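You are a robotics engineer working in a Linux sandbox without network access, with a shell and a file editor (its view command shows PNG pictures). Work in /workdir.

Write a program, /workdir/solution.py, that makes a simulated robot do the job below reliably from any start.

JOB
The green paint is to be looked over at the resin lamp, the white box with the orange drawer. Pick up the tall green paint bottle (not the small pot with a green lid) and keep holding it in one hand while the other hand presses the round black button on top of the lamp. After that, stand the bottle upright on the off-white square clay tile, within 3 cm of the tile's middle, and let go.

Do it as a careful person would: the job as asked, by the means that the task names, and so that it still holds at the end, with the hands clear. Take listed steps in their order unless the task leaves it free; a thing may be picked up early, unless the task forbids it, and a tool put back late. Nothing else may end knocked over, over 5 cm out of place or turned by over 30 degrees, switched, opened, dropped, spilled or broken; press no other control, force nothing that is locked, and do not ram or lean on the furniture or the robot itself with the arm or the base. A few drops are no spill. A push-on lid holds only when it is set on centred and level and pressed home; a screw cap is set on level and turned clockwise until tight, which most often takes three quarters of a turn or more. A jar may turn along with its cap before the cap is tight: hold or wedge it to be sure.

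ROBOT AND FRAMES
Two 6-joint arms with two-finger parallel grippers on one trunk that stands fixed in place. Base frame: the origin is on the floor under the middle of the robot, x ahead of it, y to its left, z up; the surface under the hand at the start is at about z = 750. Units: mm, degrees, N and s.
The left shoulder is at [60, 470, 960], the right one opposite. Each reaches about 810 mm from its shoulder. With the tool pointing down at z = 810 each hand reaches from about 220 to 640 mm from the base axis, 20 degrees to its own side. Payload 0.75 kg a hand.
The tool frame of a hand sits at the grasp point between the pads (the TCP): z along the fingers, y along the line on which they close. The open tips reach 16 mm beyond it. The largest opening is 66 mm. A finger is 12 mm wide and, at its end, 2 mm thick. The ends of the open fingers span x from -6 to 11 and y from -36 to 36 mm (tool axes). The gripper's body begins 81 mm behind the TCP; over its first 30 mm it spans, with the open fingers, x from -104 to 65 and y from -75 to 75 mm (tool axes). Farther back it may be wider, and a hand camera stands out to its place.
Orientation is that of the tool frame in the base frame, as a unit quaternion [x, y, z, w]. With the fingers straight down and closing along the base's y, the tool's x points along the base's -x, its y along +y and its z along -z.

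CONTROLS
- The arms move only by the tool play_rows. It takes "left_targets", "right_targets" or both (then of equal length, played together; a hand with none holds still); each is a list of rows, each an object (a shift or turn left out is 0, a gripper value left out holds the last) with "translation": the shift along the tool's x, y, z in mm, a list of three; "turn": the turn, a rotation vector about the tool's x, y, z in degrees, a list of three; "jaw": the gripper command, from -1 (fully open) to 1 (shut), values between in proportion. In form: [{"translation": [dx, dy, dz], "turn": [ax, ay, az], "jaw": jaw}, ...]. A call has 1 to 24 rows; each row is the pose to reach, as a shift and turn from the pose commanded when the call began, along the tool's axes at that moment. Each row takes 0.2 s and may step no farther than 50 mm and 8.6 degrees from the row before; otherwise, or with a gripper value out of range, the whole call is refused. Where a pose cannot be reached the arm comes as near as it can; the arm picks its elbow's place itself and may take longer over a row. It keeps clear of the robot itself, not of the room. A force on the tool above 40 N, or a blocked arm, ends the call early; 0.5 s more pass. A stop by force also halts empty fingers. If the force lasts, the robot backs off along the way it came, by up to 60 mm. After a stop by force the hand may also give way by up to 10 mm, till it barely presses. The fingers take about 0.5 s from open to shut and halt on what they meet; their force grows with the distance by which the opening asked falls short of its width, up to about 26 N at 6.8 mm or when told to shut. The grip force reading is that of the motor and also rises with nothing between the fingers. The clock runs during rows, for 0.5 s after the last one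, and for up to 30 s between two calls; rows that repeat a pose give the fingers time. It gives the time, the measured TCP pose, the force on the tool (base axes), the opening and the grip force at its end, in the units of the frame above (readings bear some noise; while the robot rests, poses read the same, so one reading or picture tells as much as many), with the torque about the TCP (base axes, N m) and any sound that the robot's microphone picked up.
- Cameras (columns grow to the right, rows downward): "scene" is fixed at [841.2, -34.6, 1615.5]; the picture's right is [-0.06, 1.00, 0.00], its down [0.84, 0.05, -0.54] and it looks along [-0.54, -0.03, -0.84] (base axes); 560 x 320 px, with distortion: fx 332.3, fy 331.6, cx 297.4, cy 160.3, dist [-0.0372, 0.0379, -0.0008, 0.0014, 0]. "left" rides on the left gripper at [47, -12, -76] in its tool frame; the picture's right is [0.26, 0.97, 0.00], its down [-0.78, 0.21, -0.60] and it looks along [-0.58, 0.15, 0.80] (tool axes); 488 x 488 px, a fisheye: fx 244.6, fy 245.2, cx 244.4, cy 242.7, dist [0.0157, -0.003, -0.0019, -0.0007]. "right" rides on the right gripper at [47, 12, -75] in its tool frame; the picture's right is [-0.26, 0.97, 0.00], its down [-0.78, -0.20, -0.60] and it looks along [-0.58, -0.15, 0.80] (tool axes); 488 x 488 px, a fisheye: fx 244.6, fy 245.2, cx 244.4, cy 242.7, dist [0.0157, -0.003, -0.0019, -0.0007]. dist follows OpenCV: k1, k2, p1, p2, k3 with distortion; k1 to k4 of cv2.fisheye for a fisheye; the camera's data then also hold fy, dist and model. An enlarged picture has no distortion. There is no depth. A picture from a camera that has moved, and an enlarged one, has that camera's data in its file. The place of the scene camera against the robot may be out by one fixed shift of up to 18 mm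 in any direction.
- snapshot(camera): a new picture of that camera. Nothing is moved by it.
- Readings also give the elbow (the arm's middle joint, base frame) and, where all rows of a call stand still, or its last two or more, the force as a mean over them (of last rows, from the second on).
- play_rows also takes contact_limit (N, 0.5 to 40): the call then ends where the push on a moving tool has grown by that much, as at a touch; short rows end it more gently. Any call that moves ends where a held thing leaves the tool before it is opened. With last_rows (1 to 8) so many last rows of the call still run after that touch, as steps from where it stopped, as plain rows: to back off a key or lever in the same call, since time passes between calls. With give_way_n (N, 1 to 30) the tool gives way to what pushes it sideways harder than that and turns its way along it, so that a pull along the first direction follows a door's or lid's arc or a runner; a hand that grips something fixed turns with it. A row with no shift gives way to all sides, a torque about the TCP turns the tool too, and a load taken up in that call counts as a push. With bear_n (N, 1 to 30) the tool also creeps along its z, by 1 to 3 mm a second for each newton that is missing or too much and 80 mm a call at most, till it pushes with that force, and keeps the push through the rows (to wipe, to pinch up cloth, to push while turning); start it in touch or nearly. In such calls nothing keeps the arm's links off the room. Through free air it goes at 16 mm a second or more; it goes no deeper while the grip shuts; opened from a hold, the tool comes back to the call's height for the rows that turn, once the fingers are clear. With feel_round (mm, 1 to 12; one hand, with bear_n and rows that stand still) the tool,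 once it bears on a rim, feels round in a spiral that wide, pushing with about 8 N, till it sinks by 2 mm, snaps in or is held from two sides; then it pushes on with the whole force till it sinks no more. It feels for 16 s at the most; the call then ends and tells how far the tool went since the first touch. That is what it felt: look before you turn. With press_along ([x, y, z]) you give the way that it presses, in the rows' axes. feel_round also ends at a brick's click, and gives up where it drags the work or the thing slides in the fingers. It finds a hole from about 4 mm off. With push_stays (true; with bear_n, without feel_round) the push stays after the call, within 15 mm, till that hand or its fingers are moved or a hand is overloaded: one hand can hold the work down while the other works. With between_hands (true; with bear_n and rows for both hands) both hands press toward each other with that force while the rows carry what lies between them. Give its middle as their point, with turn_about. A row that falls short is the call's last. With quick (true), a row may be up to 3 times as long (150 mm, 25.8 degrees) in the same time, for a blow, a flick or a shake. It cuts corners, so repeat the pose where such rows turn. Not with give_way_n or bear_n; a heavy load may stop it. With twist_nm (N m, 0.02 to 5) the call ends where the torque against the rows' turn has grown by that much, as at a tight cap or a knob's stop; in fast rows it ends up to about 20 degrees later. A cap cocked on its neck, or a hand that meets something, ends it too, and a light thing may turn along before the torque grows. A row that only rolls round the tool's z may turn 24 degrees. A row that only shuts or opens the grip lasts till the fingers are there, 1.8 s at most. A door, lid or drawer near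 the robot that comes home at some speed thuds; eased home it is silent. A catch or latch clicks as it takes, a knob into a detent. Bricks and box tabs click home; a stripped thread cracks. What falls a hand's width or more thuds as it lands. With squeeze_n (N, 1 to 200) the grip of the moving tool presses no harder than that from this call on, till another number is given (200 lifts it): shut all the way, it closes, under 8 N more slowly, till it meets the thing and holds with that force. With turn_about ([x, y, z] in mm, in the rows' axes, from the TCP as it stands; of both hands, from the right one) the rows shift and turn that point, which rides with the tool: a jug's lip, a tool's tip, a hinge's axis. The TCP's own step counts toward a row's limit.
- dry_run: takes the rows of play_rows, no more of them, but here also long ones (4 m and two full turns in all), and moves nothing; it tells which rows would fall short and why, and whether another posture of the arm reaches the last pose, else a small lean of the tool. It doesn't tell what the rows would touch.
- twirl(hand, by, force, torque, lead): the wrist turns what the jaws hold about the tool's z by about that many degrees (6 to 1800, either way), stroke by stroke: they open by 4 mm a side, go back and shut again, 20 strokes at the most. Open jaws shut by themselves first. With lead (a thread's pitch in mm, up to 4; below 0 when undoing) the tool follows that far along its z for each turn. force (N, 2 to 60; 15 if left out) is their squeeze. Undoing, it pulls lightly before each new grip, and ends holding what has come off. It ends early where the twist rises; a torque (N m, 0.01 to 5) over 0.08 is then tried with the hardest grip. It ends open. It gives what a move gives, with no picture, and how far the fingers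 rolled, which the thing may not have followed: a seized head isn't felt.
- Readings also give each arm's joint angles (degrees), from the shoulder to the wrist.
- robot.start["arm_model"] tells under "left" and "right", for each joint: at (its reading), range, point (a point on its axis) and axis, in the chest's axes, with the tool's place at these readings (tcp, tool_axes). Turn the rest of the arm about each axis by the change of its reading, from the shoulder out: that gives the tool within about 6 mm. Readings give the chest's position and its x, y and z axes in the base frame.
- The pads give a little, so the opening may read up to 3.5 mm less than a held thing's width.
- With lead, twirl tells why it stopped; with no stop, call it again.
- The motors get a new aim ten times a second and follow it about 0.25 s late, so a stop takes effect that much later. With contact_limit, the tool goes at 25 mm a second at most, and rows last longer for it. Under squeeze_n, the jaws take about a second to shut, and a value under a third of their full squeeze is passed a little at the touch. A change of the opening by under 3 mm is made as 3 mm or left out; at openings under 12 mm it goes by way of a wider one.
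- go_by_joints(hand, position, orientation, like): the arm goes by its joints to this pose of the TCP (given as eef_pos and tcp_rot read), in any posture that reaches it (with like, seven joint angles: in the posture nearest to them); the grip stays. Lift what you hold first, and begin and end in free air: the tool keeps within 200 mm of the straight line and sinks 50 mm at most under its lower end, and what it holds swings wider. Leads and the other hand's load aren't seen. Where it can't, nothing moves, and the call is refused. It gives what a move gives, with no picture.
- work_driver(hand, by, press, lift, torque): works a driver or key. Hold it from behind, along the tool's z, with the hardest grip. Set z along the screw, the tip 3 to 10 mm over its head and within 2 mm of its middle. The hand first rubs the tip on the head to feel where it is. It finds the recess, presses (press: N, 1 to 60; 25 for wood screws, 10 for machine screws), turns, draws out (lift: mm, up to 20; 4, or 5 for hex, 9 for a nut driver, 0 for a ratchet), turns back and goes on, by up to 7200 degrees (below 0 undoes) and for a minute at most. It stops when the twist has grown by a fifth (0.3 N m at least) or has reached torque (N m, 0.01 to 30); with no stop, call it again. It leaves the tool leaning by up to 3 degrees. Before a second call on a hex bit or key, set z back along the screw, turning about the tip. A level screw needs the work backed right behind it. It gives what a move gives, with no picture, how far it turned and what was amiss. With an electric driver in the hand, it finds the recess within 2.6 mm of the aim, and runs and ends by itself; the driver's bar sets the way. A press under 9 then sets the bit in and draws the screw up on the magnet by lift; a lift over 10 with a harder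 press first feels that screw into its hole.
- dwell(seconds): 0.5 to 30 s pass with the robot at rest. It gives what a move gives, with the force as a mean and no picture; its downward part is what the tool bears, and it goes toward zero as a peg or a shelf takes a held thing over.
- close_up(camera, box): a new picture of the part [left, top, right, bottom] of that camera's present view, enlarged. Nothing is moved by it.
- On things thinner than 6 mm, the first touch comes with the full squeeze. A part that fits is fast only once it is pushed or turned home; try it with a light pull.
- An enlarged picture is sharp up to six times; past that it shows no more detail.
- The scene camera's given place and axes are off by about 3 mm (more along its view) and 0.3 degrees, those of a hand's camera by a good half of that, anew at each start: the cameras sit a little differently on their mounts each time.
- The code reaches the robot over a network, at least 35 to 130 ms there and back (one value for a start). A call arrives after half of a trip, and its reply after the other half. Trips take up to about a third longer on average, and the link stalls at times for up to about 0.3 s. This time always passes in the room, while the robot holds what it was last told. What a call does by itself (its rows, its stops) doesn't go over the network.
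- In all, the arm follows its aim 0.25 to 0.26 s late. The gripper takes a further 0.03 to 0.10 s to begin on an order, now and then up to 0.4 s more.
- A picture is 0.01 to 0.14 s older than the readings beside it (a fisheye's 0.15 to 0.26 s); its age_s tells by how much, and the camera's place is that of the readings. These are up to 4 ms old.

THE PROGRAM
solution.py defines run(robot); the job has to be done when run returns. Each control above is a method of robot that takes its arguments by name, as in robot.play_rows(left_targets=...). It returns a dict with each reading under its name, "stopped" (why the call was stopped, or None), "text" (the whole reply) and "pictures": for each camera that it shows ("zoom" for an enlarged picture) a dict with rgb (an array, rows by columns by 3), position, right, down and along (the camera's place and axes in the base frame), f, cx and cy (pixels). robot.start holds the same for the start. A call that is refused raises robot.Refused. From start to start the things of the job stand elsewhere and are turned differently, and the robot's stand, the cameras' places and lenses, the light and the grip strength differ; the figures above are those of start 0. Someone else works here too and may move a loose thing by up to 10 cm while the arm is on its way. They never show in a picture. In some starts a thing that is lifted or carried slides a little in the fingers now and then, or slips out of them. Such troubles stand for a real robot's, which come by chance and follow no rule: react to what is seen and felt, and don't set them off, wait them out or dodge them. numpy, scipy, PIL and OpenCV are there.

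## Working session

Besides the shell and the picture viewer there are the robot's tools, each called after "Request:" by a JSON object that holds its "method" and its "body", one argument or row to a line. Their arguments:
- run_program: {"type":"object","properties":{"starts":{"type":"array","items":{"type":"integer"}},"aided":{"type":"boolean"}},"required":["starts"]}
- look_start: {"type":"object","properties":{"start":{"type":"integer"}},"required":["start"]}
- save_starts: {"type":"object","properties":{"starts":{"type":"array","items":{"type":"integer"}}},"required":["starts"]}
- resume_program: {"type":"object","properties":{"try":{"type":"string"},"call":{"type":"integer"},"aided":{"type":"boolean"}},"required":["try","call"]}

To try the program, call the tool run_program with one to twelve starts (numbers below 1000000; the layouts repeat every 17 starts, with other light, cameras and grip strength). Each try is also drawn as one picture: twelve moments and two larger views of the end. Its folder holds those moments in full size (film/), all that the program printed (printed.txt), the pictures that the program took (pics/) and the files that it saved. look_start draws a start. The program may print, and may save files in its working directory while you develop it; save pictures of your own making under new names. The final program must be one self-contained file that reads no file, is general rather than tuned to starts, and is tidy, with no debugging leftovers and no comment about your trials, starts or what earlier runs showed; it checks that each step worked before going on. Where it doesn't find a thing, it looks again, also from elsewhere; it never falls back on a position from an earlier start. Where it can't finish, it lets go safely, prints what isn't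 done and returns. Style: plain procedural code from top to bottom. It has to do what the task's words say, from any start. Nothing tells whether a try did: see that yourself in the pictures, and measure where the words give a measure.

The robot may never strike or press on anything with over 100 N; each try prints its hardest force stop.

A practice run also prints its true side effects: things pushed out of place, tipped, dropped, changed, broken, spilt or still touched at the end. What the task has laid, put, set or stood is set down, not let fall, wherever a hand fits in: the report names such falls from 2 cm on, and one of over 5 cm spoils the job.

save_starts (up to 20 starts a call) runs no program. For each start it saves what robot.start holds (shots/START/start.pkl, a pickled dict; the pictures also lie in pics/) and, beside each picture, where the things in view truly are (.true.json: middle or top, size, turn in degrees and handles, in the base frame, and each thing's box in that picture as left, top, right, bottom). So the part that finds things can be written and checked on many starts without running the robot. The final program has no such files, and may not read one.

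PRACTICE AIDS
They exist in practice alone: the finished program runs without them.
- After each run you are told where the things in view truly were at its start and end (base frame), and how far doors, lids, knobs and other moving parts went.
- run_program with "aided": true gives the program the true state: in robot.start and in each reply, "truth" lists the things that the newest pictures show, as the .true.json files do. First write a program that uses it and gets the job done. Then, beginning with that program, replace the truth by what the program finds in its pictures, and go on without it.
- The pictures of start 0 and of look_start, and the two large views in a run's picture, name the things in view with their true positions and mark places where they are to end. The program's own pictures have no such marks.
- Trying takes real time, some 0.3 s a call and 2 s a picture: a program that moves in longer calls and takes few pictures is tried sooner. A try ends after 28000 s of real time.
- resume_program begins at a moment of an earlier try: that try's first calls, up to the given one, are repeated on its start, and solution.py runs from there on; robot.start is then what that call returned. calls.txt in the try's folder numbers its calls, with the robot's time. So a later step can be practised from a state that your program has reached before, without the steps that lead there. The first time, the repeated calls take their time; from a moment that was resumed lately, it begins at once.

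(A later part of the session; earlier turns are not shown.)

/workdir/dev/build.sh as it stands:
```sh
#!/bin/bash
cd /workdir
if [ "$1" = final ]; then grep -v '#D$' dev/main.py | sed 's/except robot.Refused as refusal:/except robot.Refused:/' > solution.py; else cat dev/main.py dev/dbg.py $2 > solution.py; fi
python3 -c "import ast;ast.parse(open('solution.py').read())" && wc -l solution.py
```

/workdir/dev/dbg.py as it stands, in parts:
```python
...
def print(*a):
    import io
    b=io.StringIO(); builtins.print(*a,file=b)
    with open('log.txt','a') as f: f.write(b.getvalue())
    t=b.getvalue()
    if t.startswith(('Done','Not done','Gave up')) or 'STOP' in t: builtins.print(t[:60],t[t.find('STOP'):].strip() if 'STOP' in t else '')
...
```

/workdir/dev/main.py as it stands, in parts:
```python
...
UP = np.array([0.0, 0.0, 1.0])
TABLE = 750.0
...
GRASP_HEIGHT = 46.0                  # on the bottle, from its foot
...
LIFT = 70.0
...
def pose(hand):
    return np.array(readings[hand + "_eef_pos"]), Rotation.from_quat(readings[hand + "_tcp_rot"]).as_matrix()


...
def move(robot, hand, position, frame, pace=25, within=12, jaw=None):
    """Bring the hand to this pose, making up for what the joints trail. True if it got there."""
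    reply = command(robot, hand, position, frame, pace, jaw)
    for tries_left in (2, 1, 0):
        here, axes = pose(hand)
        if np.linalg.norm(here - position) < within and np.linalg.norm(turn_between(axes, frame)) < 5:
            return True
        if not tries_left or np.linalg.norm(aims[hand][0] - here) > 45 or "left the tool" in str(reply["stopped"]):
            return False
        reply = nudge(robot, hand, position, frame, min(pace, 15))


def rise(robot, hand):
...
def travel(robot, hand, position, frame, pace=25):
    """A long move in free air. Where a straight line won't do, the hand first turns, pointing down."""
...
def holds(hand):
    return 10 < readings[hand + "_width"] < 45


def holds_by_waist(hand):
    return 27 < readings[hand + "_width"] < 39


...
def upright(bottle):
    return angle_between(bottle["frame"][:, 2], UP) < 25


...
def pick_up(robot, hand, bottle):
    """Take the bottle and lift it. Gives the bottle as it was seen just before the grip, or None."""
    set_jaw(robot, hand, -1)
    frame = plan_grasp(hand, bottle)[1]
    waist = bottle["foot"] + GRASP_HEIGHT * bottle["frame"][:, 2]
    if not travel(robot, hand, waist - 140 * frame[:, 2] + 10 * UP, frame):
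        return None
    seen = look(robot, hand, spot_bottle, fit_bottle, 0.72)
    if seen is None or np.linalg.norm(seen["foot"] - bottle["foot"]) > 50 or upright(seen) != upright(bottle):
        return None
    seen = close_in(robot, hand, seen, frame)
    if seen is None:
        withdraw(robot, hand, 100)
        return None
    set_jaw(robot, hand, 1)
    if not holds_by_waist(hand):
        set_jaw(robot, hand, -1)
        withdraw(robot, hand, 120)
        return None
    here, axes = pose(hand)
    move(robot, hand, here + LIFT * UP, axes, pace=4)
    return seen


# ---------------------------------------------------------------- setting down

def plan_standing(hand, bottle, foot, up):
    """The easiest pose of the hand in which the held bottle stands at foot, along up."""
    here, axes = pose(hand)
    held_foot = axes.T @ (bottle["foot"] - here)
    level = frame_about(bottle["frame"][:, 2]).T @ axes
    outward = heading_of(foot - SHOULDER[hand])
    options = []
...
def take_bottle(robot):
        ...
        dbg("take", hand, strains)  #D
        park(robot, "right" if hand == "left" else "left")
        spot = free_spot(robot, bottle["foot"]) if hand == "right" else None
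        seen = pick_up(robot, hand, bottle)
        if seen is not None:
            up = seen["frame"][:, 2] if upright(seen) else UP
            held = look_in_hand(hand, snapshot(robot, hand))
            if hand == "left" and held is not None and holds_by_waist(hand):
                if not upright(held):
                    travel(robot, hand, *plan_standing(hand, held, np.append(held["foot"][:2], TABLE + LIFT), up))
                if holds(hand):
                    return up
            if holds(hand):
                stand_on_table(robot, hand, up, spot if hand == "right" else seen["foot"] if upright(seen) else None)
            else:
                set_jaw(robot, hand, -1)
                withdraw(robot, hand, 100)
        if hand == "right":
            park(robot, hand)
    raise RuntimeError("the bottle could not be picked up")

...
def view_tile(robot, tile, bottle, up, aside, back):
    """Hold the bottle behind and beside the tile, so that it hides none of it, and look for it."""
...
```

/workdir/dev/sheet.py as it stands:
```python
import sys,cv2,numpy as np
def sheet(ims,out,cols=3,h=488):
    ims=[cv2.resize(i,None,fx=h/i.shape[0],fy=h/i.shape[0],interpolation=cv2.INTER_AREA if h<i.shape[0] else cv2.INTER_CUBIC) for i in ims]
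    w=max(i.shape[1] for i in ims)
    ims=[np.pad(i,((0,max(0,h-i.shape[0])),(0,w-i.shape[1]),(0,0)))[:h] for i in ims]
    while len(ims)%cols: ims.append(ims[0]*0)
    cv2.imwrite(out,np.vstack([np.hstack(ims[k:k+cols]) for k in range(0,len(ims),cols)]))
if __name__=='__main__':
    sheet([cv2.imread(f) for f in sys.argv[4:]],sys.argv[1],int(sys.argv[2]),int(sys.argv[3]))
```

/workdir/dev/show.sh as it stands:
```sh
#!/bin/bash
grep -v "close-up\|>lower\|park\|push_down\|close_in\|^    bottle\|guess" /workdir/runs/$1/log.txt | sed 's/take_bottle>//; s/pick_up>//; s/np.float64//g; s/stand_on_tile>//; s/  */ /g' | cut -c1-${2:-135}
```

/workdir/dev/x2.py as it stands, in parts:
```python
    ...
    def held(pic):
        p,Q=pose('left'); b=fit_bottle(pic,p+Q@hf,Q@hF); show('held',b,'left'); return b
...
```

Request:
{"method": "run_program", "body": {
  "starts": [123,124,125,126,127,128]
}}

```text
start 123: the program ran to its end; ended at 82 s after 70 calls; force stops 0; side effects: none; picture: runs/016_start123/film.png
truly, at the start (base frame, mm): acrylic paint bottle middle [355.0, -69.0, 799.0], turned -1.0 degrees; resin lamp button middle [685.0, -130.0, 843.0], slid to -0.0 (shut 0.0, open 2.0); dry clay tile middle [408.0, 52.0, 754.0], turned 49.0 degrees; lid middle [355.0, -69.0, 846.0], turned -1.0 degrees; clay disc middle [510.0, 140.0, 754.0], turned -90.0 degrees; clay disc middle [511.0, 70.0, 754.0], turned -90.0 degrees; rinsing cup middle [575.0, 22.0, 788.0], turned -90.0 degrees; pink polymer clay slab middle [510.0, -220.0, 754.0], turned -84.0 degrees; yellow clay ball middle [616.0, 100.0, 763.0]; clay roller crank middle [616.0, -443.0, 874.0], turned to 0.0 degrees (shut 0.0, open 360.0); back roller middle [644.0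, -395.0, 855.0], turned to 0.0 degrees (shut 0.0, open 360.0); green paint pot lid middle [699.0, 119.0, 779.0], turned -90.0 degrees; sponge middle [635.0, -215.0, 766.0]; red paint pot lid middle [688.0, 242.0, 779.0], turned -90.0 degrees; green paint pot middle [699.0, 119.0, 765.0], turned -90.0 degrees; red paint pot middle [688.0, 242.0, 765.0], turned -90.0 degrees
truly, at the end (base frame, mm): acrylic paint bottle middle [412.0, 47.0, 807.0], turned 14.0 degrees; resin lamp button middle [685.0, -130.0, 843.0], slid to -0.0 (shut 0.0, open 2.0); dry clay tile middle [408.0, 52.0, 754.0], turned 50.0 degrees; lid middle [413.0, 47.0, 854.0], turned 14.0 degrees; clay disc middle [510.0, 140.0, 754.0], turned -90.0 degrees; clay disc middle [511.0, 70.0, 754.0], turned -90.0 degrees; rinsing cup middle [575.0, 22.0, 788.0], turned -90.0 degrees; yellow clay ball middle [616.0, 100.0, 763.0]; clay roller crank middle [616.0, -443.0, 874.0], turned to 0.0 degrees (shut 0.0, open 360.0); green paint pot lid middle [699.0, 119.0, 779.0], turned -90.0 degrees; red paint pot lid middle [688.0, 242.0, 779.0], turned -90.0 degrees; back roller middle [644.0, -395.0, 855.0], turned to 0.0 degrees (shut 0.0, open 360.0); green paint pot middle [699.0, 119.0, 765.0], turned -90.0 degrees; red paint pot middle [688.0, 242.0, 765.0], turned -90.0 degrees; ribbed modelling tool middle [562.0, 423.0, 754.0], turned -160.0 degrees; resin pot lid middle [722.0, 59.0, 779.0], turned -90.0 degrees
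truly, parts that move: resin lamp button slides from 0 (shut) to 2 (open) mm: -0 at the start, -0 to 1.5 on the way, -0 at the end; clay roller crank turns from 0 (shut) to 360 (open) degrees: 0 at the start, 0 to 0 on the way, 0 at the end; back roller turns from 0 (shut) to 360 (open) degrees: 0 at the start, 0 to 0 on the way, 0 at the end; resin lamp drawer slides from 0 (shut) to 100 (open) mm: 0 at the start, 0 to 0 on the way, 0 at the end; banding wheel plate turns from 0 (shut) to 360 (open) degrees: -0 at the start, -0 to -0 on the way, -0 at the end
Done.

start 124: the program ran to its end; ended at 88 s after 71 calls; force stops 0; side effects: none; picture: runs/016_start124/film.png
truly, at the start (base frame, mm): acrylic paint bottle middle [366.0, 28.0, 799.0], turned 67.0 degrees; resin lamp button middle [635.0, -80.0, 843.0], slid to -0.0 (shut 0.0, open 2.0); dry clay tile middle [266.0, -49.0, 754.0], turned -144.0 degrees; lid middle [366.0, 28.0, 846.0], turned 67.0 degrees; clay disc middle [461.0, 120.0, 754.0], turned -90.0 degrees; rinsing cup middle [525.0, 72.0, 788.0], turned -90.0 degrees; clay disc middle [460.0, 190.0, 754.0], turned -90.0 degrees; yellow clay ball middle [566.0, 150.0, 763.0]; pink polymer clay slab middle [460.0, -170.0, 754.0], turned -84.0 degrees; green paint pot lid middle [649.0, 169.0, 779.0], turned -90.0 degrees; resin lamp drawer middle [633.0, -30.0, 774.0], slid to 0.0 (shut 0.0, open 100.0); green paint pot middle [649.0, 169.0, 765.0], turned -90.0 degrees; resin pot lid middle [672.0, 109.0, 779.0], turned -90.0 degrees; resin pot middle [672.0, 109.0, 765.0], turned -90.0 degrees; resin lamp middle [670.0, -30.0, 795.0], turned -90.0 degrees; red paint pot lid middle [638.0, 292.0, 779.0],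 turned -90.0 degrees
truly, at the end (base frame, mm): acrylic paint bottle middle [269.0, -56.0, 807.0], turned 50.0 degrees; resin lamp button middle [635.0, -80.0, 843.0], slid to -0.0 (shut 0.0, open 2.0); dry clay tile middle [266.0, -50.0, 754.0], turned -143.0 degrees; lid middle [269.0, -56.0, 854.0], turned 50.0 degrees; clay disc middle [461.0, 120.0, 754.0], turned -90.0 degrees; rinsing cup middle [525.0, 72.0, 788.0], turned -90.0 degrees; clay roller crank middle [566.0, -393.0, 874.0], turned to 0.0 degrees (shut 0.0, open 360.0); clay disc middle [460.0, 190.0, 754.0], turned -90.0 degrees; pink polymer clay slab middle [460.0, -170.0, 754.0], turned -84.0 degrees; yellow clay ball middle [566.0, 150.0, 763.0]; resin lamp drawer middle [633.0, -30.0, 774.0], slid to 0.0 (shut 0.0, open 100.0); sponge middle [585.0, -165.0, 766.0]; resin lamp middle [670.0, -30.0, 795.0], turned -90.0 degrees; green paint pot lid middle [649.0, 169.0, 779.0], turned -90.0 degrees; resin pot lid middle [672.0, 109.0, 779.0], turned -90.0 degrees; green paint pot middle [649.0, 169.0, 765.0], turned -90.0 degrees
truly, parts that move: resin lamp button slides from 0 (shut) to 2 (open) mm: -0 at the start, -0 to 1.5 on the way, -0 at the end; resin lamp drawer slides from 0 (shut) to 100 (open) mm: 0 at the start, 0 to 0 on the way, 0 at the end; clay roller crank turns from 0 (shut) to 360 (open) degrees: 0 at the start, 0 to 0 on the way, 0 at the end; back roller turns from 0 (shut) to 360 (open) degrees: 0 at the start, 0 to 0 on the way, 0 at the end
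Done.

start 125: the program ran to its end; ended at 91 s after 74 calls; force stops 0; side effects: none; picture: runs/016_start125/film.png
truly, at the start (base frame, mm): acrylic paint bottle middle [361.0, -162.0, 799.0], turned -8.0 degrees; resin lamp button middle [635.0, -130.0, 843.0], slid to -0.0 (shut 0.0, open 2.0); dry clay tile middle [279.0, -69.0, 754.0], turned -128.0 degrees; lid middle [361.0, -162.0, 846.0], turned -8.0 degrees; clay disc middle [461.0, 71.0, 754.0], turned -90.0 degrees; rinsing cup middle [525.0, 22.0, 788.0], turned -90.0 degrees; clay disc middle [460.0, 141.0, 754.0], turned -90.0 degrees; clay roller crank middle [566.0, -443.0, 874.0], turned to 0.0 degrees (shut 0.0, open 360.0); back roller middle [594.0, -395.0, 855.0], turned to 0.0 degrees (shut 0.0, open 360.0); pink polymer clay slab middle [460.0, -220.0, 754.0], turned -84.0 degrees; yellow clay ball middle [566.0, 100.0, 763.0]; sponge middle [585.0, -215.0, 766.0]; green paint pot lid middle [649.0, 119.0, 779.0], turned -90.0 degrees; resin lamp drawer middle [633.0, -80.0, 774.0], slid to 0.0 (shut 0.0, open 100.0); resin pot lid middle [672.0, 59.0, 779.0], turned -90.0 degrees; green paint pot middle [649.0, 119.0, 765.0], turned -90.0 degrees
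truly, at the end (base frame, mm): acrylic paint bottle middle [277.0, -74.0, 807.0], turned -25.0 degrees; resin lamp button middle [635.0, -130.0, 843.0], slid to -0.0 (shut 0.0, open 2.0); dry clay tile middle [279.0, -69.0, 754.0], turned -128.0 degrees; lid middle [277.0, -74.0, 854.0], turned -25.0 degrees; clay disc middle [461.0, 71.0, 754.0], turned -90.0 degrees; clay disc middle [460.0, 141.0, 754.0], turned -90.0 degrees; rinsing cup middle [525.0, 22.0, 788.0], turned -90.0 degrees; clay roller crank middle [566.0, -443.0, 874.0], turned to 0.0 degrees (shut 0.0, open 360.0); back roller middle [594.0, -395.0, 855.0], turned to 0.0 degrees (shut 0.0, open 360.0); yellow clay ball middle [566.0, 100.0, 763.0]; pink polymer clay slab middle [460.0, -220.0, 754.0], turned -84.0 degrees; resin lamp drawer middle [633.0, -80.0, 774.0], slid to 0.0 (shut 0.0, open 100.0); green paint pot lid middle [649.0, 119.0, 779.0], turned -90.0 degrees; green paint pot middle [649.0, 119.0, 765.0], turned -90.0 degrees; resin pot lid middle [672.0, 59.0, 779.0], turned -90.0 degrees; sponge middle [585.0, -215.0, 766.0]
truly, parts that move: resin lamp button slides from 0 (shut) to 2 (open) mm: -0 at the start, -0 to 1.5 on the way, -0 at the end; clay roller crank turns from 0 (shut) to 360 (open) degrees: 0 at the start, 0 to 0 on the way, 0 at the end; back roller turns from 0 (shut) to 360 (open) degrees: 0 at the start, 0 to 0 on the way, 0 at the end; resin lamp drawer slides from 0 (shut) to 100 (open) mm: 0 at the start, 0 to 0 on the way, 0 at the end
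Done.

start 126: the program ran to its end; ended at 113 s after 107 calls; force stops 0; side effects: none; picture: runs/016_start126/film.png
truly, at the start (base frame, mm): acrylic paint bottle middle [417.0, 25.0, 799.0], turned -4.0 degrees; resin lamp button middle [685.0, -130.0, 843.0], slid to -0.0 (shut 0.0, open 2.0); dry clay tile middle [309.0, 113.0, 754.0], turned 77.0 degrees; lid middle [417.0, 25.0, 846.0], turned -4.0 degrees; pink polymer clay slab middle [510.0, -220.0, 754.0], turned -84.0 degrees; clay disc middle [510.0, 140.0, 754.0], turned -90.0 degrees; rinsing cup middle [575.0, 22.0, 788.0], turned -90.0 degrees; sponge middle [635.0, -215.0, 766.0]; clay disc middle [511.0, 70.0, 754.0], turned -90.0 degrees; back roller middle [644.0, -395.0, 855.0], turned to 0.0 degrees (shut 0.0, open 360.0); clay roller crank middle [616.0, -443.0, 874.0], turned to 0.0 degrees (shut 0.0, open 360.0); resin lamp drawer middle [683.0, -80.0, 774.0], slid to 0.0 (shut 0.0, open 100.0); yellow clay ball middle [616.0, 100.0, 763.0]; resin lamp middle [720.0, -80.0, 795.0], turned -90.0 degrees; ribbed modelling tool middle [562.0, 423.0, 754.0], turned -160.0 degrees; red paint pot lid middle [688.0, 242.0, 779.0], turned -90.0 degrees
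truly, at the end (base frame, mm): acrylic paint bottle middle [311.0, 109.0, 807.0], turned -7.0 degrees; resin lamp button middle [685.0, -130.0, 843.0], slid to -0.0 (shut 0.0, open 2.0); dry clay tile middle [309.0, 113.0, 754.0], turned 77.0 degrees; lid middle [311.0, 109.0, 854.0], turned -7.0 degrees; clay disc middle [510.0, 140.0, 754.0], turned -90.0 degrees; clay disc middle [511.0, 70.0, 754.0], turned -90.0 degrees; clay roller crank middle [616.0, -443.0, 874.0], turned to 0.0 degrees (shut 0.0, open 360.0); back roller middle [644.0, -395.0, 855.0], turned to 0.0 degrees (shut 0.0, open 360.0); rinsing cup middle [575.0, 22.0, 788.0], turned -90.0 degrees; yellow clay ball middle [616.0, 100.0, 763.0]; ribbed modelling tool middle [562.0, 423.0, 754.0], turned -160.0 degrees; pink polymer clay slab middle [510.0, -220.0, 754.0], turned -84.0 degrees; red paint pot lid middle [688.0, 242.0, 779.0], turned -90.0 degrees; red paint pot middle [688.0, 242.0, 765.0], turned -90.0 degrees
truly, parts that move: resin lamp button slides from 0 (shut) to 2 (open) mm: -0 at the start, -0 to 1.5 on the way, -0 at the end; back roller turns from 0 (shut) to 360 (open) degrees: 0 at the start, 0 to 0 on the way, 0 at the end; clay roller crank turns from 0 (shut) to 360 (open) degrees: 0 at the start, 0 to 0 on the way, 0 at the end; resin lamp drawer slides from 0 (shut) to 100 (open) mm: 0 at the start, 0 to 0 on the way, 0 at the end
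Done.

start 127: the program ran to its end; ended at 94 s after 80 calls; force stops 0; side effects: none; picture: runs/016_start127/film.png
truly, at the start (base frame, mm): acrylic paint bottle middle [311.0, -121.0, 799.0], turned -22.0 degrees; resin lamp button middle [685.0, -180.0, 843.0], slid to -0.0 (shut 0.0, open 2.0); dry clay tile middle [411.0, 10.0, 754.0], turned 38.0 degrees; lid middle [311.0, -121.0, 846.0], turned -22.0 degrees; clay disc middle [511.0, 20.0, 754.0], turned -90.0 degrees; clay disc middle [510.0, 90.0, 754.0], turned -90.0 degrees; rinsing cup middle [575.0, -28.0, 788.0], turned -90.0 degrees; pink polymer clay slab middle [510.0, -270.0, 754.0], turned -84.0 degrees; yellow clay ball middle [616.0, 50.0, 763.0]; sponge middle [635.0, -265.0, 766.0]; clay roller crank middle [616.0, -493.0, 874.0], turned to 0.0 degrees (shut 0.0, open 360.0); back roller middle [644.0, -445.0, 855.0], turned to 0.0 degrees (shut 0.0, open 360.0); green paint pot lid middle [699.0, 69.0, 779.0], turned -90.0 degrees; green paint pot middle [699.0, 69.0, 765.0], turned -90.0 degrees; red paint pot lid middle [688.0, 192.0, 779.0], turned -90.0 degrees; resin pot lid middle [722.0, 9.0, 779.0], turned -90.0 degrees
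truly, at the end (base frame, mm): acrylic paint bottle middle [414.0, 5.0, 807.0], turned -3.0 degrees; resin lamp button middle [685.0, -180.0, 843.0], slid to -0.0 (shut 0.0, open 2.0); dry clay tile middle [411.0, 10.0, 754.0], turned 38.0 degrees; lid middle [415.0, 5.0, 854.0], turned -3.0 degrees; clay disc middle [510.0, 90.0, 754.0], turned -90.0 degrees; clay disc middle [511.0, 20.0, 754.0], turned -90.0 degrees; rinsing cup middle [575.0, -28.0, 788.0], turned -90.0 degrees; yellow clay ball middle [616.0, 50.0, 763.0]; clay roller crank middle [616.0, -493.0, 874.0], turned to 0.0 degrees (shut 0.0, open 360.0); green paint pot lid middle [699.0, 69.0, 779.0], turned -90.0 degrees; red paint pot lid middle [688.0, 192.0, 779.0], turned -90.0 degrees; back roller middle [644.0, -445.0, 855.0], turned to 0.0 degrees (shut 0.0, open 360.0); green paint pot middle [699.0, 69.0, 765.0], turned -90.0 degrees; red paint pot middle [688.0, 192.0, 765.0], turned -90.0 degrees; ribbed modelling tool middle [562.0, 373.0, 754.0], turned -160.0 degrees; blue paint pot lid middle [728.0, 138.0, 779.0], turned -90.0 degrees
truly, parts that move: resin lamp button slides from 0 (shut) to 2 (open) mm: -0 at the start, -0 to 1.5 on the way, -0 at the end; clay roller crank turns from 0 (shut) to 360 (open) degrees: 0 at the start, 0 to 0 on the way, 0 at the end; back roller turns from 0 (shut) to 360 (open) degrees: 0 at the start, 0 to 0 on the way, 0 at the end; resin lamp drawer slides from 0 (shut) to 100 (open) mm: 0 at the start, 0 to 0 on the way, 0 at the end
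Done.

start 128: the program ran to its end; ended at 89 s after 70 calls; force stops 0; side effects: none; picture: runs/016_start128/film.png
truly, at the start (base frame, mm): acrylic paint bottle middle [306.0, -25.0, 799.0], turned 126.0 degrees; resin lamp button middle [685.0, -130.0, 843.0], slid to -0.0 (shut 0.0, open 2.0); dry clay tile middle [252.0, 74.0, 754.0], turned 63.0 degrees; lid middle [306.0, -25.0, 846.0], turned 126.0 degrees; clay disc middle [511.0, 71.0, 754.0], turned -90.0 degrees; clay disc middle [510.0, 141.0, 754.0], turned -90.0 degrees; rinsing cup middle [575.0, 22.0, 788.0], turned -90.0 degrees; yellow clay ball middle [616.0, 100.0, 763.0]; pink polymer clay slab middle [510.0, -220.0, 754.0], turned -84.0 degrees; green paint pot lid middle [699.0, 119.0, 779.0], turned -90.0 degrees; green paint pot middle [699.0, 119.0, 765.0], turned -90.0 degrees; red paint pot lid middle [688.0, 242.0, 779.0], turned -90.0 degrees; resin pot lid middle [722.0, 59.0, 779.0], turned -90.0 degrees; red paint pot middle [688.0, 242.0, 765.0], turned -90.0 degrees; resin lamp drawer middle [683.0, -80.0, 774.0], slid to 0.0 (shut 0.0, open 100.0); resin pot middle [722.0, 59.0, 765.0], turned -90.0 degrees
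truly, at the end (base frame, mm): acrylic paint bottle middle [254.0, 65.0, 807.0], turned 107.0 degrees; resin lamp button middle [685.0, -130.0, 843.0], slid to -0.0 (shut 0.0, open 2.0); dry clay tile middle [252.0, 74.0, 754.0], turned 63.0 degrees; lid middle [254.0, 65.0, 854.0], turned 107.0 degrees; clay disc middle [510.0, 141.0, 754.0], turned -90.0 degrees; clay disc middle [511.0, 71.0, 754.0], turned -90.0 degrees; clay roller crank middle [616.0, -443.0, 874.0], turned to 0.0 degrees (shut 0.0, open 360.0); rinsing cup middle [575.0, 22.0, 788.0], turned -90.0 degrees; back roller middle [644.0, -395.0, 855.0], turned to 0.0 degrees (shut 0.0, open 360.0); yellow clay ball middle [616.0, 100.0, 763.0]; pink polymer clay slab middle [510.0, -220.0, 754.0], turned -84.0 degrees; ribbed modelling tool middle [562.0, 424.0, 754.0], turned -160.0 degrees; red paint pot lid middle [688.0, 242.0, 779.0], turned -90.0 degrees; green paint pot lid middle [699.0, 119.0, 779.0], turned -90.0 degrees
truly, parts that move: resin lamp button slides from 0 (shut) to 2 (open) mm: -0 at the start, -0 to 1.5 on the way, -0 at the end; resin lamp drawer slides from 0 (shut) to 100 (open) mm: 0 at the start, 0 to 0 on the way, 0 at the end; clay roller crank turns from 0 (shut) to 360 (open) degrees: 0 at the start, 0 to 0 on the way, 0 at the end; back roller turns from 0 (shut) to 360 (open) degrees: 0 at the start, 0 to 0 on the way, 0 at the end
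Done.
```

```bash
cd /workdir && for s in 123 124 125 126 127 128; do echo "== $s"; grep "STALE\|^take \|press_button>move\|button None\|click off\|tile None\|search>" runs/016_start$s/log.txt | sed 's/  */ /g; s/np.float64//g; s/lag.*//' | cut -c1-100; done
```

```text
== 123
STALE spot_button [ 674.7 -134.9 840. ] -> [591.7 -79.1 840. ]
STALE spot_tile [394. 54.4 749.9] -> [311.4 -1.9 749.9]
STALE spot_bottle [340.9 -69.2 750. ] -> [424.4 -14.1 750. ]
take left {'left': (0.0), 'right': (0.0)}
take left {'left': (0.0), 'right': (0.0)}
press_button>move r 34.0 [ 554.7 -108.9 957.7] 
click off target [ 0.8 1.2 -2.1]
STALE spot_tile [394. 54.7 750. ] -> [311.3 -1.6 750. ]
== 124
STALE spot_button [634.5 -75. 840. ] -> [544.2 -31.9 840. ]
STALE spot_tile [259.5 -40.5 750. ] -> [331.7 28.7 750. ]
STALE spot_bottle [362.9 34.8 750. ] -> [272.7 77.9 750. ]
take left {'left': (0.5), 'right': (0.0)}
take left {'left': (0.0), 'right': (0.0)}
press_button>move r 36.1 [509. -64.5 957.9] 
click off target [0.2 0.8 2.6]
STALE spot_tile [259.7 -40.9 750. ] -> [331.9 28.3 750. ]
== 125
STALE spot_button [ 637.7 -128.6 840. ] -> [607. -33.4 840. ]
STALE spot_tile [277.3 -65.1 750. ] -> [286.4 34.5 750. ]
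STALE spot_bottle [ 361.9 -160.2 750. ] -> [331.2 -65.1 750. ]
take left {'left': (0.0), 'right': (0.0)}
take left {'left': (4.850551895745758), 'right': (0.5)}
press_button>move r 35.2 [567.7 -65.6 957.4] 
click off target [0.7 0.9 0.4]
== 126
STALE spot_button [ 667.6 -125.4 840. ] -> [675. -25.7 840. ]
STALE spot_tile [282.5 123.1 750. ] -> [301.5 24.9 750. ]
STALE spot_bottle [394.7 33.3 750. ] -> [402.1 133. 750. ]
take left {'left': (0.0), 'right': (2.25)}
take left {'left': (0.0), 'right': (0.0)}
press_button>move r 36.5 [ 489.2 -241.1 1024.3] 
press_button>move r 39.9 [632.2 -57.7 956.5] 
click off target [2.2 1.1 3.6]
 tile None
search>travel>move r 80.2 [ 418.4 -232.7 1083.6] 
== 127
STALE spot_button [ 681.3 -182. 840. ] -> [641.9 -90.1 840. ]
STALE spot_tile [400.5 15.4 750. ] -> [363.8 -77.7 750. ]
STALE spot_bottle [ 300.4 -120.5 750. ] -> [ 373. -189.3 750. ]
take left {'left': (31.657640598456368), 'right': (0.5)}
take left {'left': (0.0), 'right': (0.5)}
press_button>move r 35.1 [ 600.8 -119.2 954.6] 
click off target [-0. 0.9 1.1]
STALE spot_tile [400.9 15.2 750. ] -> [364.2 -77.9 750. ]
 tile None
== 128
STALE spot_button [ 682.4 -139.5 840. ] -> [598.8 -84.6 840. ]
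STALE spot_tile [240.7 68.4 750. ] -> [339.8 81.8 750. ]
STALE spot_bottle [296.8 -31.8 750. ] -> [313.3 66.8 750. ]
take left {'left': (0.0), 'right': (0.0)}
take left {'left': (0.0), 'right': (0.0)}
press_button>move r 35.0 [ 560. -113.4 957.5] 
click off target [0.5 1. 3.4]
STALE spot_tile [240.5 68.6 750. ] -> [339.6 82. 750. ]
```

```bash
cd /workdir && python3 - <<'E'
import glob,re,numpy as np
for d in sorted(glob.glob('runs/01[2356]_*')):
    hs=[]
    for l in open(d+'/log.txt'):
        m=re.match(r'\s+held \[.*tool \[(.*)\]',l)
        if m:
            v=np.array(m.group(1).split(),float); hs.append((np.hypot(v[0],v[2]),np.degrees(np.arctan2(v[0],v[2]))))
    h=np.array(hs)
    if len(h) and (np.ptp(h[:,0])>3 or h[0,0]>51 or np.ptp(h[:,1])>6): print(d,np.round(h[:,0]),np.round(h[:,1]))
E
```

```text
runs/012_start1 [79. 78. 79. 79. 79. 79. 79. 79. 79.] [54. 53. 54. 54. 54. 54. 54. 54. 55.]
runs/012_start12 [72. 72. 73. 73. 73. 73.] [40. 40. 41. 41. 41. 43.]
runs/012_start15 [62. 62. 63. 62. 61. 62.] [62. 62. 62. 63. 63. 63.]
runs/012_start6 [63. 63. 65. 65. 65. 65.] [65. 66. 67. 66. 66. 67.]
runs/012_start7 [88. 88. 89. 88. 89. 89.] [47. 47. 47. 47. 47. 47.]
runs/013_start103 [45. 44. 48. 48. 48. 49.] [58. 57. 54. 54. 55. 54.]
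runs/013_start108 [61. 60. 61. 61. 61. 61.] [63. 63. 64. 64. 64. 66.]
runs/015_start117 [47. 46. 47. 47. 46. 47.] [67. 67. 73. 75. 75. 75.]
runs/015_start120 [61. 60. 60. 60. 60. 60.] [66. 66. 66. 65. 66. 66.]
runs/015_start121 [62. 62. 62. 63. 63. 63.] [58. 58. 60. 60. 60. 62.]
runs/016_start124 [45. 44. 45. 45. 45. 45.] [59. 59. 59. 64. 65. 65.]
```

```bash
cd /workdir && dev/show.sh 012_start7 140 | sed -n 1,12p; ls runs/012_start7/pics | grep left.png | tr '\n' ' '; f=($(ls runs/012_start7/pics/*left.png)); python3 dev/sheet.py /tmp/s7.png 3 330 ${f[4]} ${f[5]} ${f[-2]}
```

```text
take left {'left': (0.0), 'right': (0.0)}
set_jaw l 7.3 [ 309.6 172.9 1076.4] lag [-0.2 0. -0.5] F [-2 2 -2] w 65.9 J [50 6 79 0 95 49] 
travel>move l 12.1 [377.9 130.1 901.9] lag [-0.1 0.6 -5.9] F [-4 2 4] w 65.9 J [ 33 13 121 83 32 -113] 
set_jaw l 21.0 [416.6 29. 790.7] lag [ 0.4 -0.6 -3.8] F [-6 7 6] w 32.1 J [ 42 40 98 97 26 -120] 
move l 25.6 [414.1 31.4 841. ] lag [ 2.5 -2.4 19.7] F [ 7 -7 -10] w 32.2 J [ 42 33 98 78 26 -100] 
move>nudge l 27.8 [416.5 28.9 860.3] lag [ 2.6 -2.3 20.1] F [ 6 -7 -8] w 32.2 J [ 42 31 98 78 27 -100] 
 held [414.9 23.6 772.6] axis [1.7 2.3] 0.86 1.0 tool [63.8 -0.3 60.4]
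press_button>move r 33.2 [ 629. -158.8 957. ] lag [ 2.5 2.5 -0.6] F [-19 -12 -1] w 32.2 J [28 32 75 0 22 0] 
press_button>nudge r 36.6 [ 664.2 -146. 894.4] lag [ 3.6 -0.7 0.8] F [-19 -10 2] w 32.2 J [28 44 66 2 18 -2] 
 button [ 690.9 -132. 829. ] axis [1.7 1. ] 0.93 1.0 tool [30.9 -0.7 65. ]
press_button>nudge r 38.5 [ 685.1 -135.7 879.4] lag [ 2. -1.1 -0.2] F [-26 -12 1] w 32.2 J [27 51 57 2 20 -2] 
 button [ 691.1 -132.1 830.4] axis [2.4 1.4] 0.94 1.0 tool [33.4 0.2 36.5]
000_left.png 013_left.png 015_left.png 018_left.png 020_left.png 025_left.png 052_left.png 055_left.png 058_left.png 061_left.png 072_left.png 077_left.png 
```

View /tmp/s7.png

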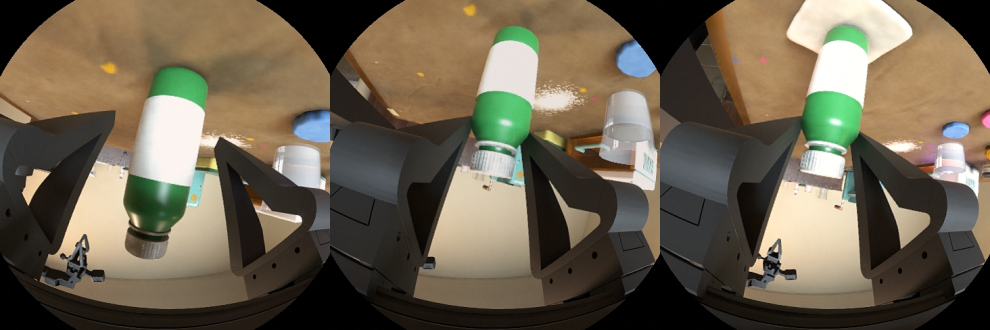

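```bash
cd /workdir && python3 - <<'E'
s=open('dev/main.py').read()
s=s.replace('''    move(robot, hand, here + LIFT * UP, axes, pace=4)
    return seen

''','''    move(robot, hand, here + LIFT * UP, axes, pace=4)
    return seen


def lift_clear(robot, hand, bottle):
    """Raise the held bottle if its foot hangs low, as after a slide in the fingers."""
    missing = TABLE + LIFT - bottle["foot"][2]
    if missing > 15:
        here, axes = pose(hand)
        move(robot, hand, here + missing * UP, axes, pace=6)

''')
s=s.replace('''                if not upright(held):
                    travel(robot, hand, *plan_standing(hand, held, np.append(held["foot"][:2], TABLE + LIFT), up))
                if holds(hand):
                    return up
''','''                if upright(held):
                    lift_clear(robot, hand, held)
                else:
                    travel(robot, hand, *plan_standing(hand, held, np.append(held["foot"][:2], TABLE + LIFT), up))
                if holds_by_waist(hand):
                    return up
''')
s=s.replace('''            return False
        seen, bottle = view_tile(robot, tile, bottle, up, aside, back)
''','''            return False
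        lift_clear(robot, "left", bottle)
        seen, bottle = view_tile(robot, tile, bottle, up, aside, back)
''')
s=s.replace('''            return True
        elif holds("left"):
            here, axes = pose("left")
            move(robot, "left", np.append(here[:2], max(here[2], TABLE + GRASP_HEIGHT + LIFT)), axes, pace=12)
''','''            return True
''')
open('dev/main.py','w').write(s)
E
echo '
GRASP_HEIGHT = 62.0' > dev/x_high.py; dev/build.sh dbg dev/x_high.py
```

```text
882 solution.py
```

Request:
{"method": "run_program", "body": {
  "starts": [1,7,12,108,120,121]
}}

```text
start 1: the program ran to its end; ended at 82 s after 66 calls; force stops 0; side effects: none; picture: runs/017_start1/film.png
truly, at the start (base frame, mm): acrylic paint bottle middle [287.0, -180.0, 799.0], turned 161.0 degrees; resin lamp button middle [685.0, -180.0, 843.0], slid to -0.0 (shut 0.0, open 2.0); dry clay tile middle [405.0, 31.0, 754.0], turned 52.0 degrees; lid middle [287.0, -180.0, 846.0], turned 161.0 degrees; clay roller crank middle [616.0, -493.0, 874.0], turned to 0.0 degrees (shut 0.0, open 360.0); clay disc middle [511.0, 20.0, 754.0], turned -90.0 degrees; clay disc middle [510.0, 90.0, 754.0], turned -90.0 degrees; back roller middle [644.0, -445.0, 855.0], turned to 0.0 degrees (shut 0.0, open 360.0); rinsing cup middle [575.0, -28.0, 788.0], turned -90.0 degrees; pink polymer clay slab middle [510.0, -270.0, 754.0], turned -84.0 degrees; yellow clay ball middle [616.0, 50.0, 763.0]; sponge middle [635.0, -265.0, 766.0]; green paint pot lid middle [699.0, 69.0, 779.0], turned -90.0 degrees; green paint pot middle [699.0, 69.0, 765.0], turned -90.0 degrees; red paint pot lid middle [688.0, 192.0, 779.0], turned -90.0 degrees; resin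 pot lid middle [722.0, 9.0, 779.0], turned -90.0 degrees
truly, at the end (base frame, mm): acrylic paint bottle middle [406.0, 27.0, 807.0], turned -178.0 degrees; resin lamp button middle [684.0, -179.0, 843.0], slid to -0.0 (shut 0.0, open 2.0); dry clay tile middle [405.0, 31.0, 754.0], turned 53.0 degrees; lid middle [406.0, 27.0, 854.0], turned -178.0 degrees; clay disc middle [510.0, 90.0, 754.0], turned -90.0 degrees; clay disc middle [511.0, 20.0, 754.0], turned -90.0 degrees; rinsing cup middle [575.0, -28.0, 788.0], turned -90.0 degrees; yellow clay ball middle [616.0, 50.0, 763.0]; clay roller crank middle [616.0, -493.0, 874.0], turned to 0.0 degrees (shut 0.0, open 360.0); red paint pot lid middle [688.0, 192.0, 779.0], turned -90.0 degrees; back roller middle [644.0, -445.0, 855.0], turned to 0.0 degrees (shut 0.0, open 360.0); green paint pot lid middle [699.0, 69.0, 779.0], turned -90.0 degrees; ribbed modelling tool middle [562.0, 373.0, 754.0], turned -160.0 degrees; red paint pot middle [688.0, 192.0, 765.0], turned -90.0 degrees; green paint pot middle [699.0, 69.0, 765.0], turned -90.0 degrees; pink polymer clay slab middle [510.0, -270.0, 754.0], turned -84.0 degrees
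truly, parts that move: resin lamp button slides from 0 (shut) to 2 (open) mm: -0 at the start, -0 to 1.1 on the way, -0 at the end; clay roller crank turns from 0 (shut) to 360 (open) degrees: 0 at the start, 0 to 0 on the way, 0 at the end; back roller turns from 0 (shut) to 360 (open) degrees: 0 at the start, 0 to 0 on the way, 0 at the end; resin lamp drawer slides from 0 (shut) to 100 (open) mm: 0 at the start, 0 to 0 on the way, 0 at the end
Done.

start 7: the program ran to its end; ended at 84 s after 65 calls; force stops 0; side effects: none; picture: runs/017_start7/film.png
truly, at the start (base frame, mm): acrylic paint bottle middle [417.0, 25.0, 799.0], turned -4.0 degrees; resin lamp button middle [685.0, -130.0, 843.0], slid to -0.0 (shut 0.0, open 2.0); dry clay tile middle [309.0, 113.0, 754.0], turned 77.0 degrees; lid middle [417.0, 25.0, 846.0], turned -4.0 degrees; clay disc middle [510.0, 140.0, 754.0], turned -90.0 degrees; clay disc middle [511.0, 70.0, 754.0], turned -90.0 degrees; pink polymer clay slab middle [510.0, -220.0, 754.0], turned -84.0 degrees; rinsing cup middle [575.0, 22.0, 788.0], turned -90.0 degrees; yellow clay ball middle [616.0, 100.0, 763.0]
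truly, at the end (base frame, mm): acrylic paint bottle middle [310.0, 108.0, 807.0], turned -8.0 degrees; resin lamp button middle [685.0, -130.0, 843.0], slid to -0.0 (shut 0.0, open 2.0); dry clay tile middle [309.0, 113.0, 754.0], turned 77.0 degrees; lid middle [310.0, 108.0, 854.0], turned -8.0 degrees; clay disc middle [510.0, 140.0, 754.0], turned -90.0 degrees; clay disc middle [511.0, 70.0, 754.0], turned -90.0 degrees; clay roller crank middle [616.0, -443.0, 874.0], turned to 0.0 degrees (shut 0.0, open 360.0); back roller middle [644.0, -395.0, 855.0], turned to 0.0 degrees (shut 0.0, open 360.0); rinsing cup middle [575.0, 22.0, 788.0], turned -90.0 degrees; yellow clay ball middle [616.0, 100.0, 763.0]; ribbed modelling tool middle [562.0, 423.0, 754.0], turned -160.0 degrees; pink polymer clay slab middle [510.0, -220.0, 754.0], turned -84.0 degrees; red paint pot lid middle [688.0, 242.0, 779.0], turned -90.0 degrees; red paint pot middle [688.0, 242.0, 765.0], turned -90.0 degrees
truly, parts that move: resin lamp button slides from 0 (shut) to 2 (open) mm: -0 at the start, -0 to 1.5 on the way, -0 at the end; clay roller crank turns from 0 (shut) to 360 (open) degrees: 0 at the start, 0 to 0 on the way, 0 at the end; back roller turns from 0 (shut) to 360 (open) degrees: 0 at the start, 0 to 0 on the way, 0 at the end; resin lamp drawer slides from 0 (shut) to 100 (open) mm: 0 at the start, 0 to 0 on the way, 0 at the end
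Done.

start 12: the program ran to its end; ended at 83 s after 69 calls; force stops 0; side effects: none; picture: runs/017_start12/film.png
truly, at the start (base frame, mm): acrylic paint bottle middle [314.0, -155.0, 799.0], turned 43.0 degrees; resin lamp button middle [685.0, -130.0, 843.0], slid to -0.0 (shut 0.0, open 2.0); dry clay tile middle [310.0, -26.0, 754.0], turned 18.0 degrees; lid middle [314.0, -155.0, 846.0], turned 43.0 degrees; clay disc middle [511.0, 70.0, 754.0], turned -90.0 degrees; rinsing cup middle [575.0, 22.0, 788.0], turned -90.0 degrees; clay disc middle [510.0, 140.0, 754.0], turned -90.0 degrees; yellow clay ball middle [616.0, 100.0, 763.0]; pink polymer clay slab middle [510.0, -220.0, 754.0], turned -84.0 degrees; clay roller crank middle [616.0, -443.0, 874.0], turned to 0.0 degrees (shut 0.0, open 360.0); back roller middle [644.0, -395.0, 855.0], turned to 0.0 degrees (shut 0.0, open 360.0); resin lamp drawer middle [683.0, -80.0, 774.0], slid to 0.0 (shut 0.0, open 100.0); green paint pot lid middle [699.0, 119.0, 779.0], turned -90.0 degrees; green paint pot middle [699.0, 119.0, 765.0], turned -90.0 degrees; resin pot lid middle [722.0, 59.0, 779.0], turned -90.0 degrees; resin lamp middle [720.0, -80.0, 795.0], turned -90.0 degrees
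truly, at the end (base frame, mm): acrylic paint bottle middle [307.0, -35.0, 807.0], turned 44.0 degrees; resin lamp button middle [685.0, -130.0, 843.0], slid to -0.0 (shut 0.0, open 2.0); dry clay tile middle [310.0, -26.0, 754.0], turned 18.0 degrees; lid middle [306.0, -35.0, 854.0], turned 44.0 degrees; clay disc middle [511.0, 70.0, 754.0], turned -90.0 degrees; clay disc middle [510.0, 140.0, 754.0], turned -90.0 degrees; rinsing cup middle [575.0, 22.0, 788.0], turned -90.0 degrees; clay roller crank middle [616.0, -443.0, 874.0], turned to 0.0 degrees (shut 0.0, open 360.0); yellow clay ball middle [616.0, 100.0, 763.0]; back roller middle [644.0, -395.0, 855.0], turned to 0.0 degrees (shut 0.0, open 360.0); pink polymer clay slab middle [510.0, -220.0, 754.0], turned -84.0 degrees; green paint pot lid middle [699.0, 119.0, 779.0], turned -90.0 degrees; resin lamp drawer middle [683.0, -80.0, 774.0], slid to 0.0 (shut 0.0, open 100.0); green paint pot middle [699.0, 119.0, 765.0], turned -90.0 degrees; resin pot lid middle [722.0, 59.0, 779.0], turned -90.0 degrees
truly, parts that move: resin lamp button slides from 0 (shut) to 2 (open) mm: -0 at the start, -0 to 1.5 on the way, -0 at the end; clay roller crank turns from 0 (shut) to 360 (open) degrees: 0 at the start, 0 to 0 on the way, 0 at the end; back roller turns from 0 (shut) to 360 (open) degrees: 0 at the start, 0 to 0 on the way, 0 at the end; resin lamp drawer slides from 0 (shut) to 100 (open) mm: 0 at the start, 0 to 0 on the way, 0 at the end
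Done.

start 108: the program ran to its end; ended at 78 s after 65 calls; force stops 0; side effects: none; picture: runs/017_start108/film.png
truly, at the start (base frame, mm): acrylic paint bottle middle [361.0, -162.0, 799.0], turned -8.0 degrees; resin lamp button middle [635.0, -130.0, 843.0], slid to -0.0 (shut 0.0, open 2.0); dry clay tile middle [279.0, -69.0, 754.0], turned -128.0 degrees; lid middle [361.0, -162.0, 846.0], turned -8.0 degrees; clay roller crank middle [566.0, -443.0, 874.0], turned to 0.0 degrees (shut 0.0, open 360.0); clay disc middle [461.0, 71.0, 754.0], turned -90.0 degrees; rinsing cup middle [525.0, 22.0, 788.0], turned -90.0 degrees; back roller middle [594.0, -395.0, 855.0], turned to 0.0 degrees (shut 0.0, open 360.0); clay disc middle [460.0, 141.0, 754.0], turned -90.0 degrees; pink polymer clay slab middle [460.0, -220.0, 754.0], turned -84.0 degrees; yellow clay ball middle [566.0, 100.0, 763.0]; sponge middle [585.0, -215.0, 766.0]; resin lamp drawer middle [633.0, -80.0, 774.0], slid to 0.0 (shut 0.0, open 100.0); resin lamp middle [670.0, -80.0, 795.0], turned -90.0 degrees; green paint pot lid middle [649.0, 119.0, 779.0], turned -90.0 degrees; resin pot lid middle [672.0, 59.0, 779.0], turned -90.0 degrees
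truly, at the end (base frame, mm): acrylic paint bottle middle [276.0, -73.0, 807.0], turned -21.0 degrees; resin lamp button middle [635.0, -130.0, 843.0], slid to -0.0 (shut 0.0, open 2.0); dry clay tile middle [279.0, -69.0, 754.0], turned -128.0 degrees; lid middle [276.0, -72.0, 854.0], turned -21.0 degrees; clay disc middle [461.0, 71.0, 754.0], turned -90.0 degrees; clay disc middle [460.0, 141.0, 754.0], turned -90.0 degrees; rinsing cup middle [525.0, 22.0, 788.0], turned -90.0 degrees; clay roller crank middle [566.0, -443.0, 874.0], turned to 0.0 degrees (shut 0.0, open 360.0); yellow clay ball middle [566.0, 100.0, 763.0]; pink polymer clay slab middle [460.0, -220.0, 754.0], turned -84.0 degrees; resin lamp drawer middle [633.0, -80.0, 774.0], slid to 0.0 (shut 0.0, open 100.0); green paint pot lid middle [649.0, 119.0, 779.0], turned -90.0 degrees; green paint pot middle [649.0, 119.0, 765.0], turned -90.0 degrees; resin pot lid middle [672.0, 59.0, 779.0], turned -90.0 degrees; sponge middle [585.0, -215.0, 766.0]; resin lamp middle [670.0, -80.0, 795.0], turned -90.0 degrees
truly, parts that move: resin lamp button slides from 0 (shut) to 2 (open) mm: -0 at the start, -0 to 1.5 on the way, -0 at the end; clay roller crank turns from 0 (shut) to 360 (open) degrees: 0 at the start, 0 to 0 on the way, 0 at the end; back roller turns from 0 (shut) to 360 (open) degrees: 0 at the start, 0 to 0 on the way, 0 at the end; resin lamp drawer slides from 0 (shut) to 100 (open) mm: 0 at the start, 0 to 0 on the way, 0 at the end
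Done.

start 120: the program ran to its end; ended at 98 s after 78 calls; force stops 0; side effects: none; picture: runs/017_start120/film.png
truly, at the start (base frame, mm): acrylic paint bottle middle [287.0, -180.0, 799.0], turned 161.0 degrees; resin lamp button middle [685.0, -180.0, 843.0], slid to -0.0 (shut 0.0, open 2.0); dry clay tile middle [405.0, 31.0, 754.0], turned 52.0 degrees; lid middle [287.0, -180.0, 846.0], turned 161.0 degrees; clay disc middle [511.0, 20.0, 754.0], turned -90.0 degrees; clay disc middle [510.0, 90.0, 754.0], turned -90.0 degrees; rinsing cup middle [575.0, -28.0, 788.0], turned -90.0 degrees; pink polymer clay slab middle [510.0, -270.0, 754.0], turned -84.0 degrees; yellow clay ball middle [616.0, 50.0, 763.0]; clay roller crank middle [616.0, -493.0, 874.0], turned to 0.0 degrees (shut 0.0, open 360.0); back roller middle [644.0, -445.0, 855.0], turned to 0.0 degrees (shut 0.0, open 360.0)
truly, at the end (base frame, mm): acrylic paint bottle middle [410.0, 22.0, 807.0], turned 174.0 degrees; resin lamp button middle [685.0, -180.0, 843.0], slid to -0.0 (shut 0.0, open 2.0); dry clay tile middle [405.0, 31.0, 754.0], turned 52.0 degrees; lid middle [411.0, 22.0, 854.0], turned 174.0 degrees; clay disc middle [510.0, 90.0, 754.0], turned -90.0 degrees; clay disc middle [511.0, 20.0, 754.0], turned -90.0 degrees; rinsing cup middle [575.0, -28.0, 788.0], turned -90.0 degrees; yellow clay ball middle [616.0, 50.0, 763.0]; clay roller crank middle [616.0, -493.0, 874.0], turned to 0.0 degrees (shut 0.0, open 360.0); red paint pot lid middle [688.0, 192.0, 779.0], turned -90.0 degrees; green paint pot lid middle [699.0, 69.0, 779.0], turned -90.0 degrees; back roller middle [644.0, -445.0, 855.0], turned to 0.0 degrees (shut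 0.0, open 360.0); red paint pot middle [688.0, 192.0, 765.0], turned -90.0 degrees; green paint pot middle [699.0, 69.0, 765.0], turned -90.0 degrees; ribbed modelling tool middle [562.0, 373.0, 754.0], turned -160.0 degrees; blue paint pot lid middle [728.0, 138.0, 779.0], turned -90.0 degrees
truly, parts that move: resin lamp button slides from 0 (shut) to 2 (open) mm: -0 at the start, -0 to 1.5 on the way, -0 at the end; clay roller crank turns from 0 (shut) to 360 (open) degrees: 0 at the start, 0 to 0 on the way, 0 at the end; back roller turns from 0 (shut) to 360 (open) degrees: 0 at the start, 0 to 0 on the way, 0 at the end; resin lamp drawer slides from 0 (shut) to 100 (open) mm: 0 at the start, 0 to 0 on the way, 0 at the end; banding wheel plate turns from 0 (shut) to 360 (open) degrees: -0 at the start, -0 to -0 on the way, -0 at the end
Done.

start 121: the program ran to its end; ended at 79 s after 67 calls; force stops 0; side effects: none; picture: runs/017_start121/film.png
truly, at the start (base frame, mm): acrylic paint bottle middle [267.0, -155.0, 799.0], turned -82.0 degrees; resin lamp button middle [685.0, -180.0, 843.0], slid to -0.0 (shut 0.0, open 2.0); dry clay tile middle [236.0, -72.0, 754.0], turned 167.0 degrees; lid middle [267.0, -155.0, 846.0], turned -82.0 degrees; clay roller crank middle [616.0, -493.0, 874.0], turned to 0.0 degrees (shut 0.0, open 360.0); back roller middle [644.0, -445.0, 855.0], turned to 0.0 degrees (shut 0.0, open 360.0); clay disc middle [511.0, 20.0, 754.0], turned -90.0 degrees; pink polymer clay slab middle [510.0, -270.0, 754.0], turned -84.0 degrees; clay disc middle [510.0, 90.0, 754.0], turned -90.0 degrees; rinsing cup middle [575.0, -28.0, 788.0], turned -90.0 degrees; sponge middle [635.0, -265.0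, 766.0]; yellow clay ball middle [616.0, 50.0, 763.0]
truly, at the end (base frame, mm): acrylic paint bottle middle [237.0, -76.0, 807.0], turned -94.0 degrees; resin lamp button middle [685.0, -180.0, 843.0], slid to -0.0 (shut 0.0, open 2.0); dry clay tile middle [236.0, -72.0, 754.0], turned 167.0 degrees; lid middle [237.0, -77.0, 854.0], turned -94.0 degrees; clay disc middle [511.0, 20.0, 754.0], turned -90.0 degrees; clay disc middle [510.0, 90.0, 754.0], turned -90.0 degrees; rinsing cup middle [575.0, -28.0, 788.0], turned -90.0 degrees; clay roller crank middle [616.0, -493.0, 874.0], turned to 0.0 degrees (shut 0.0, open 360.0); back roller middle [644.0, -445.0, 855.0], turned to 0.0 degrees (shut 0.0, open 360.0); yellow clay ball middle [616.0, 50.0, 763.0]; pink polymer clay slab middle [510.0, -270.0, 754.0], turned -84.0 degrees
truly, parts that move: resin lamp button slides from 0 (shut) to 2 (open) mm: -0 at the start, -0 to 1.5 on the way, -0 at the end; clay roller crank turns from 0 (shut) to 360 (open) degrees: 0 at the start, 0 to 0 on the way, 0 at the end; back roller turns from 0 (shut) to 360 (open) degrees: 0 at the start, 0 to 0 on the way, 0 at the end; resin lamp drawer slides from 0 (shut) to 100 (open) mm: 0 at the start, 0 to 0 on the way, 0 at the end
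Done.
```

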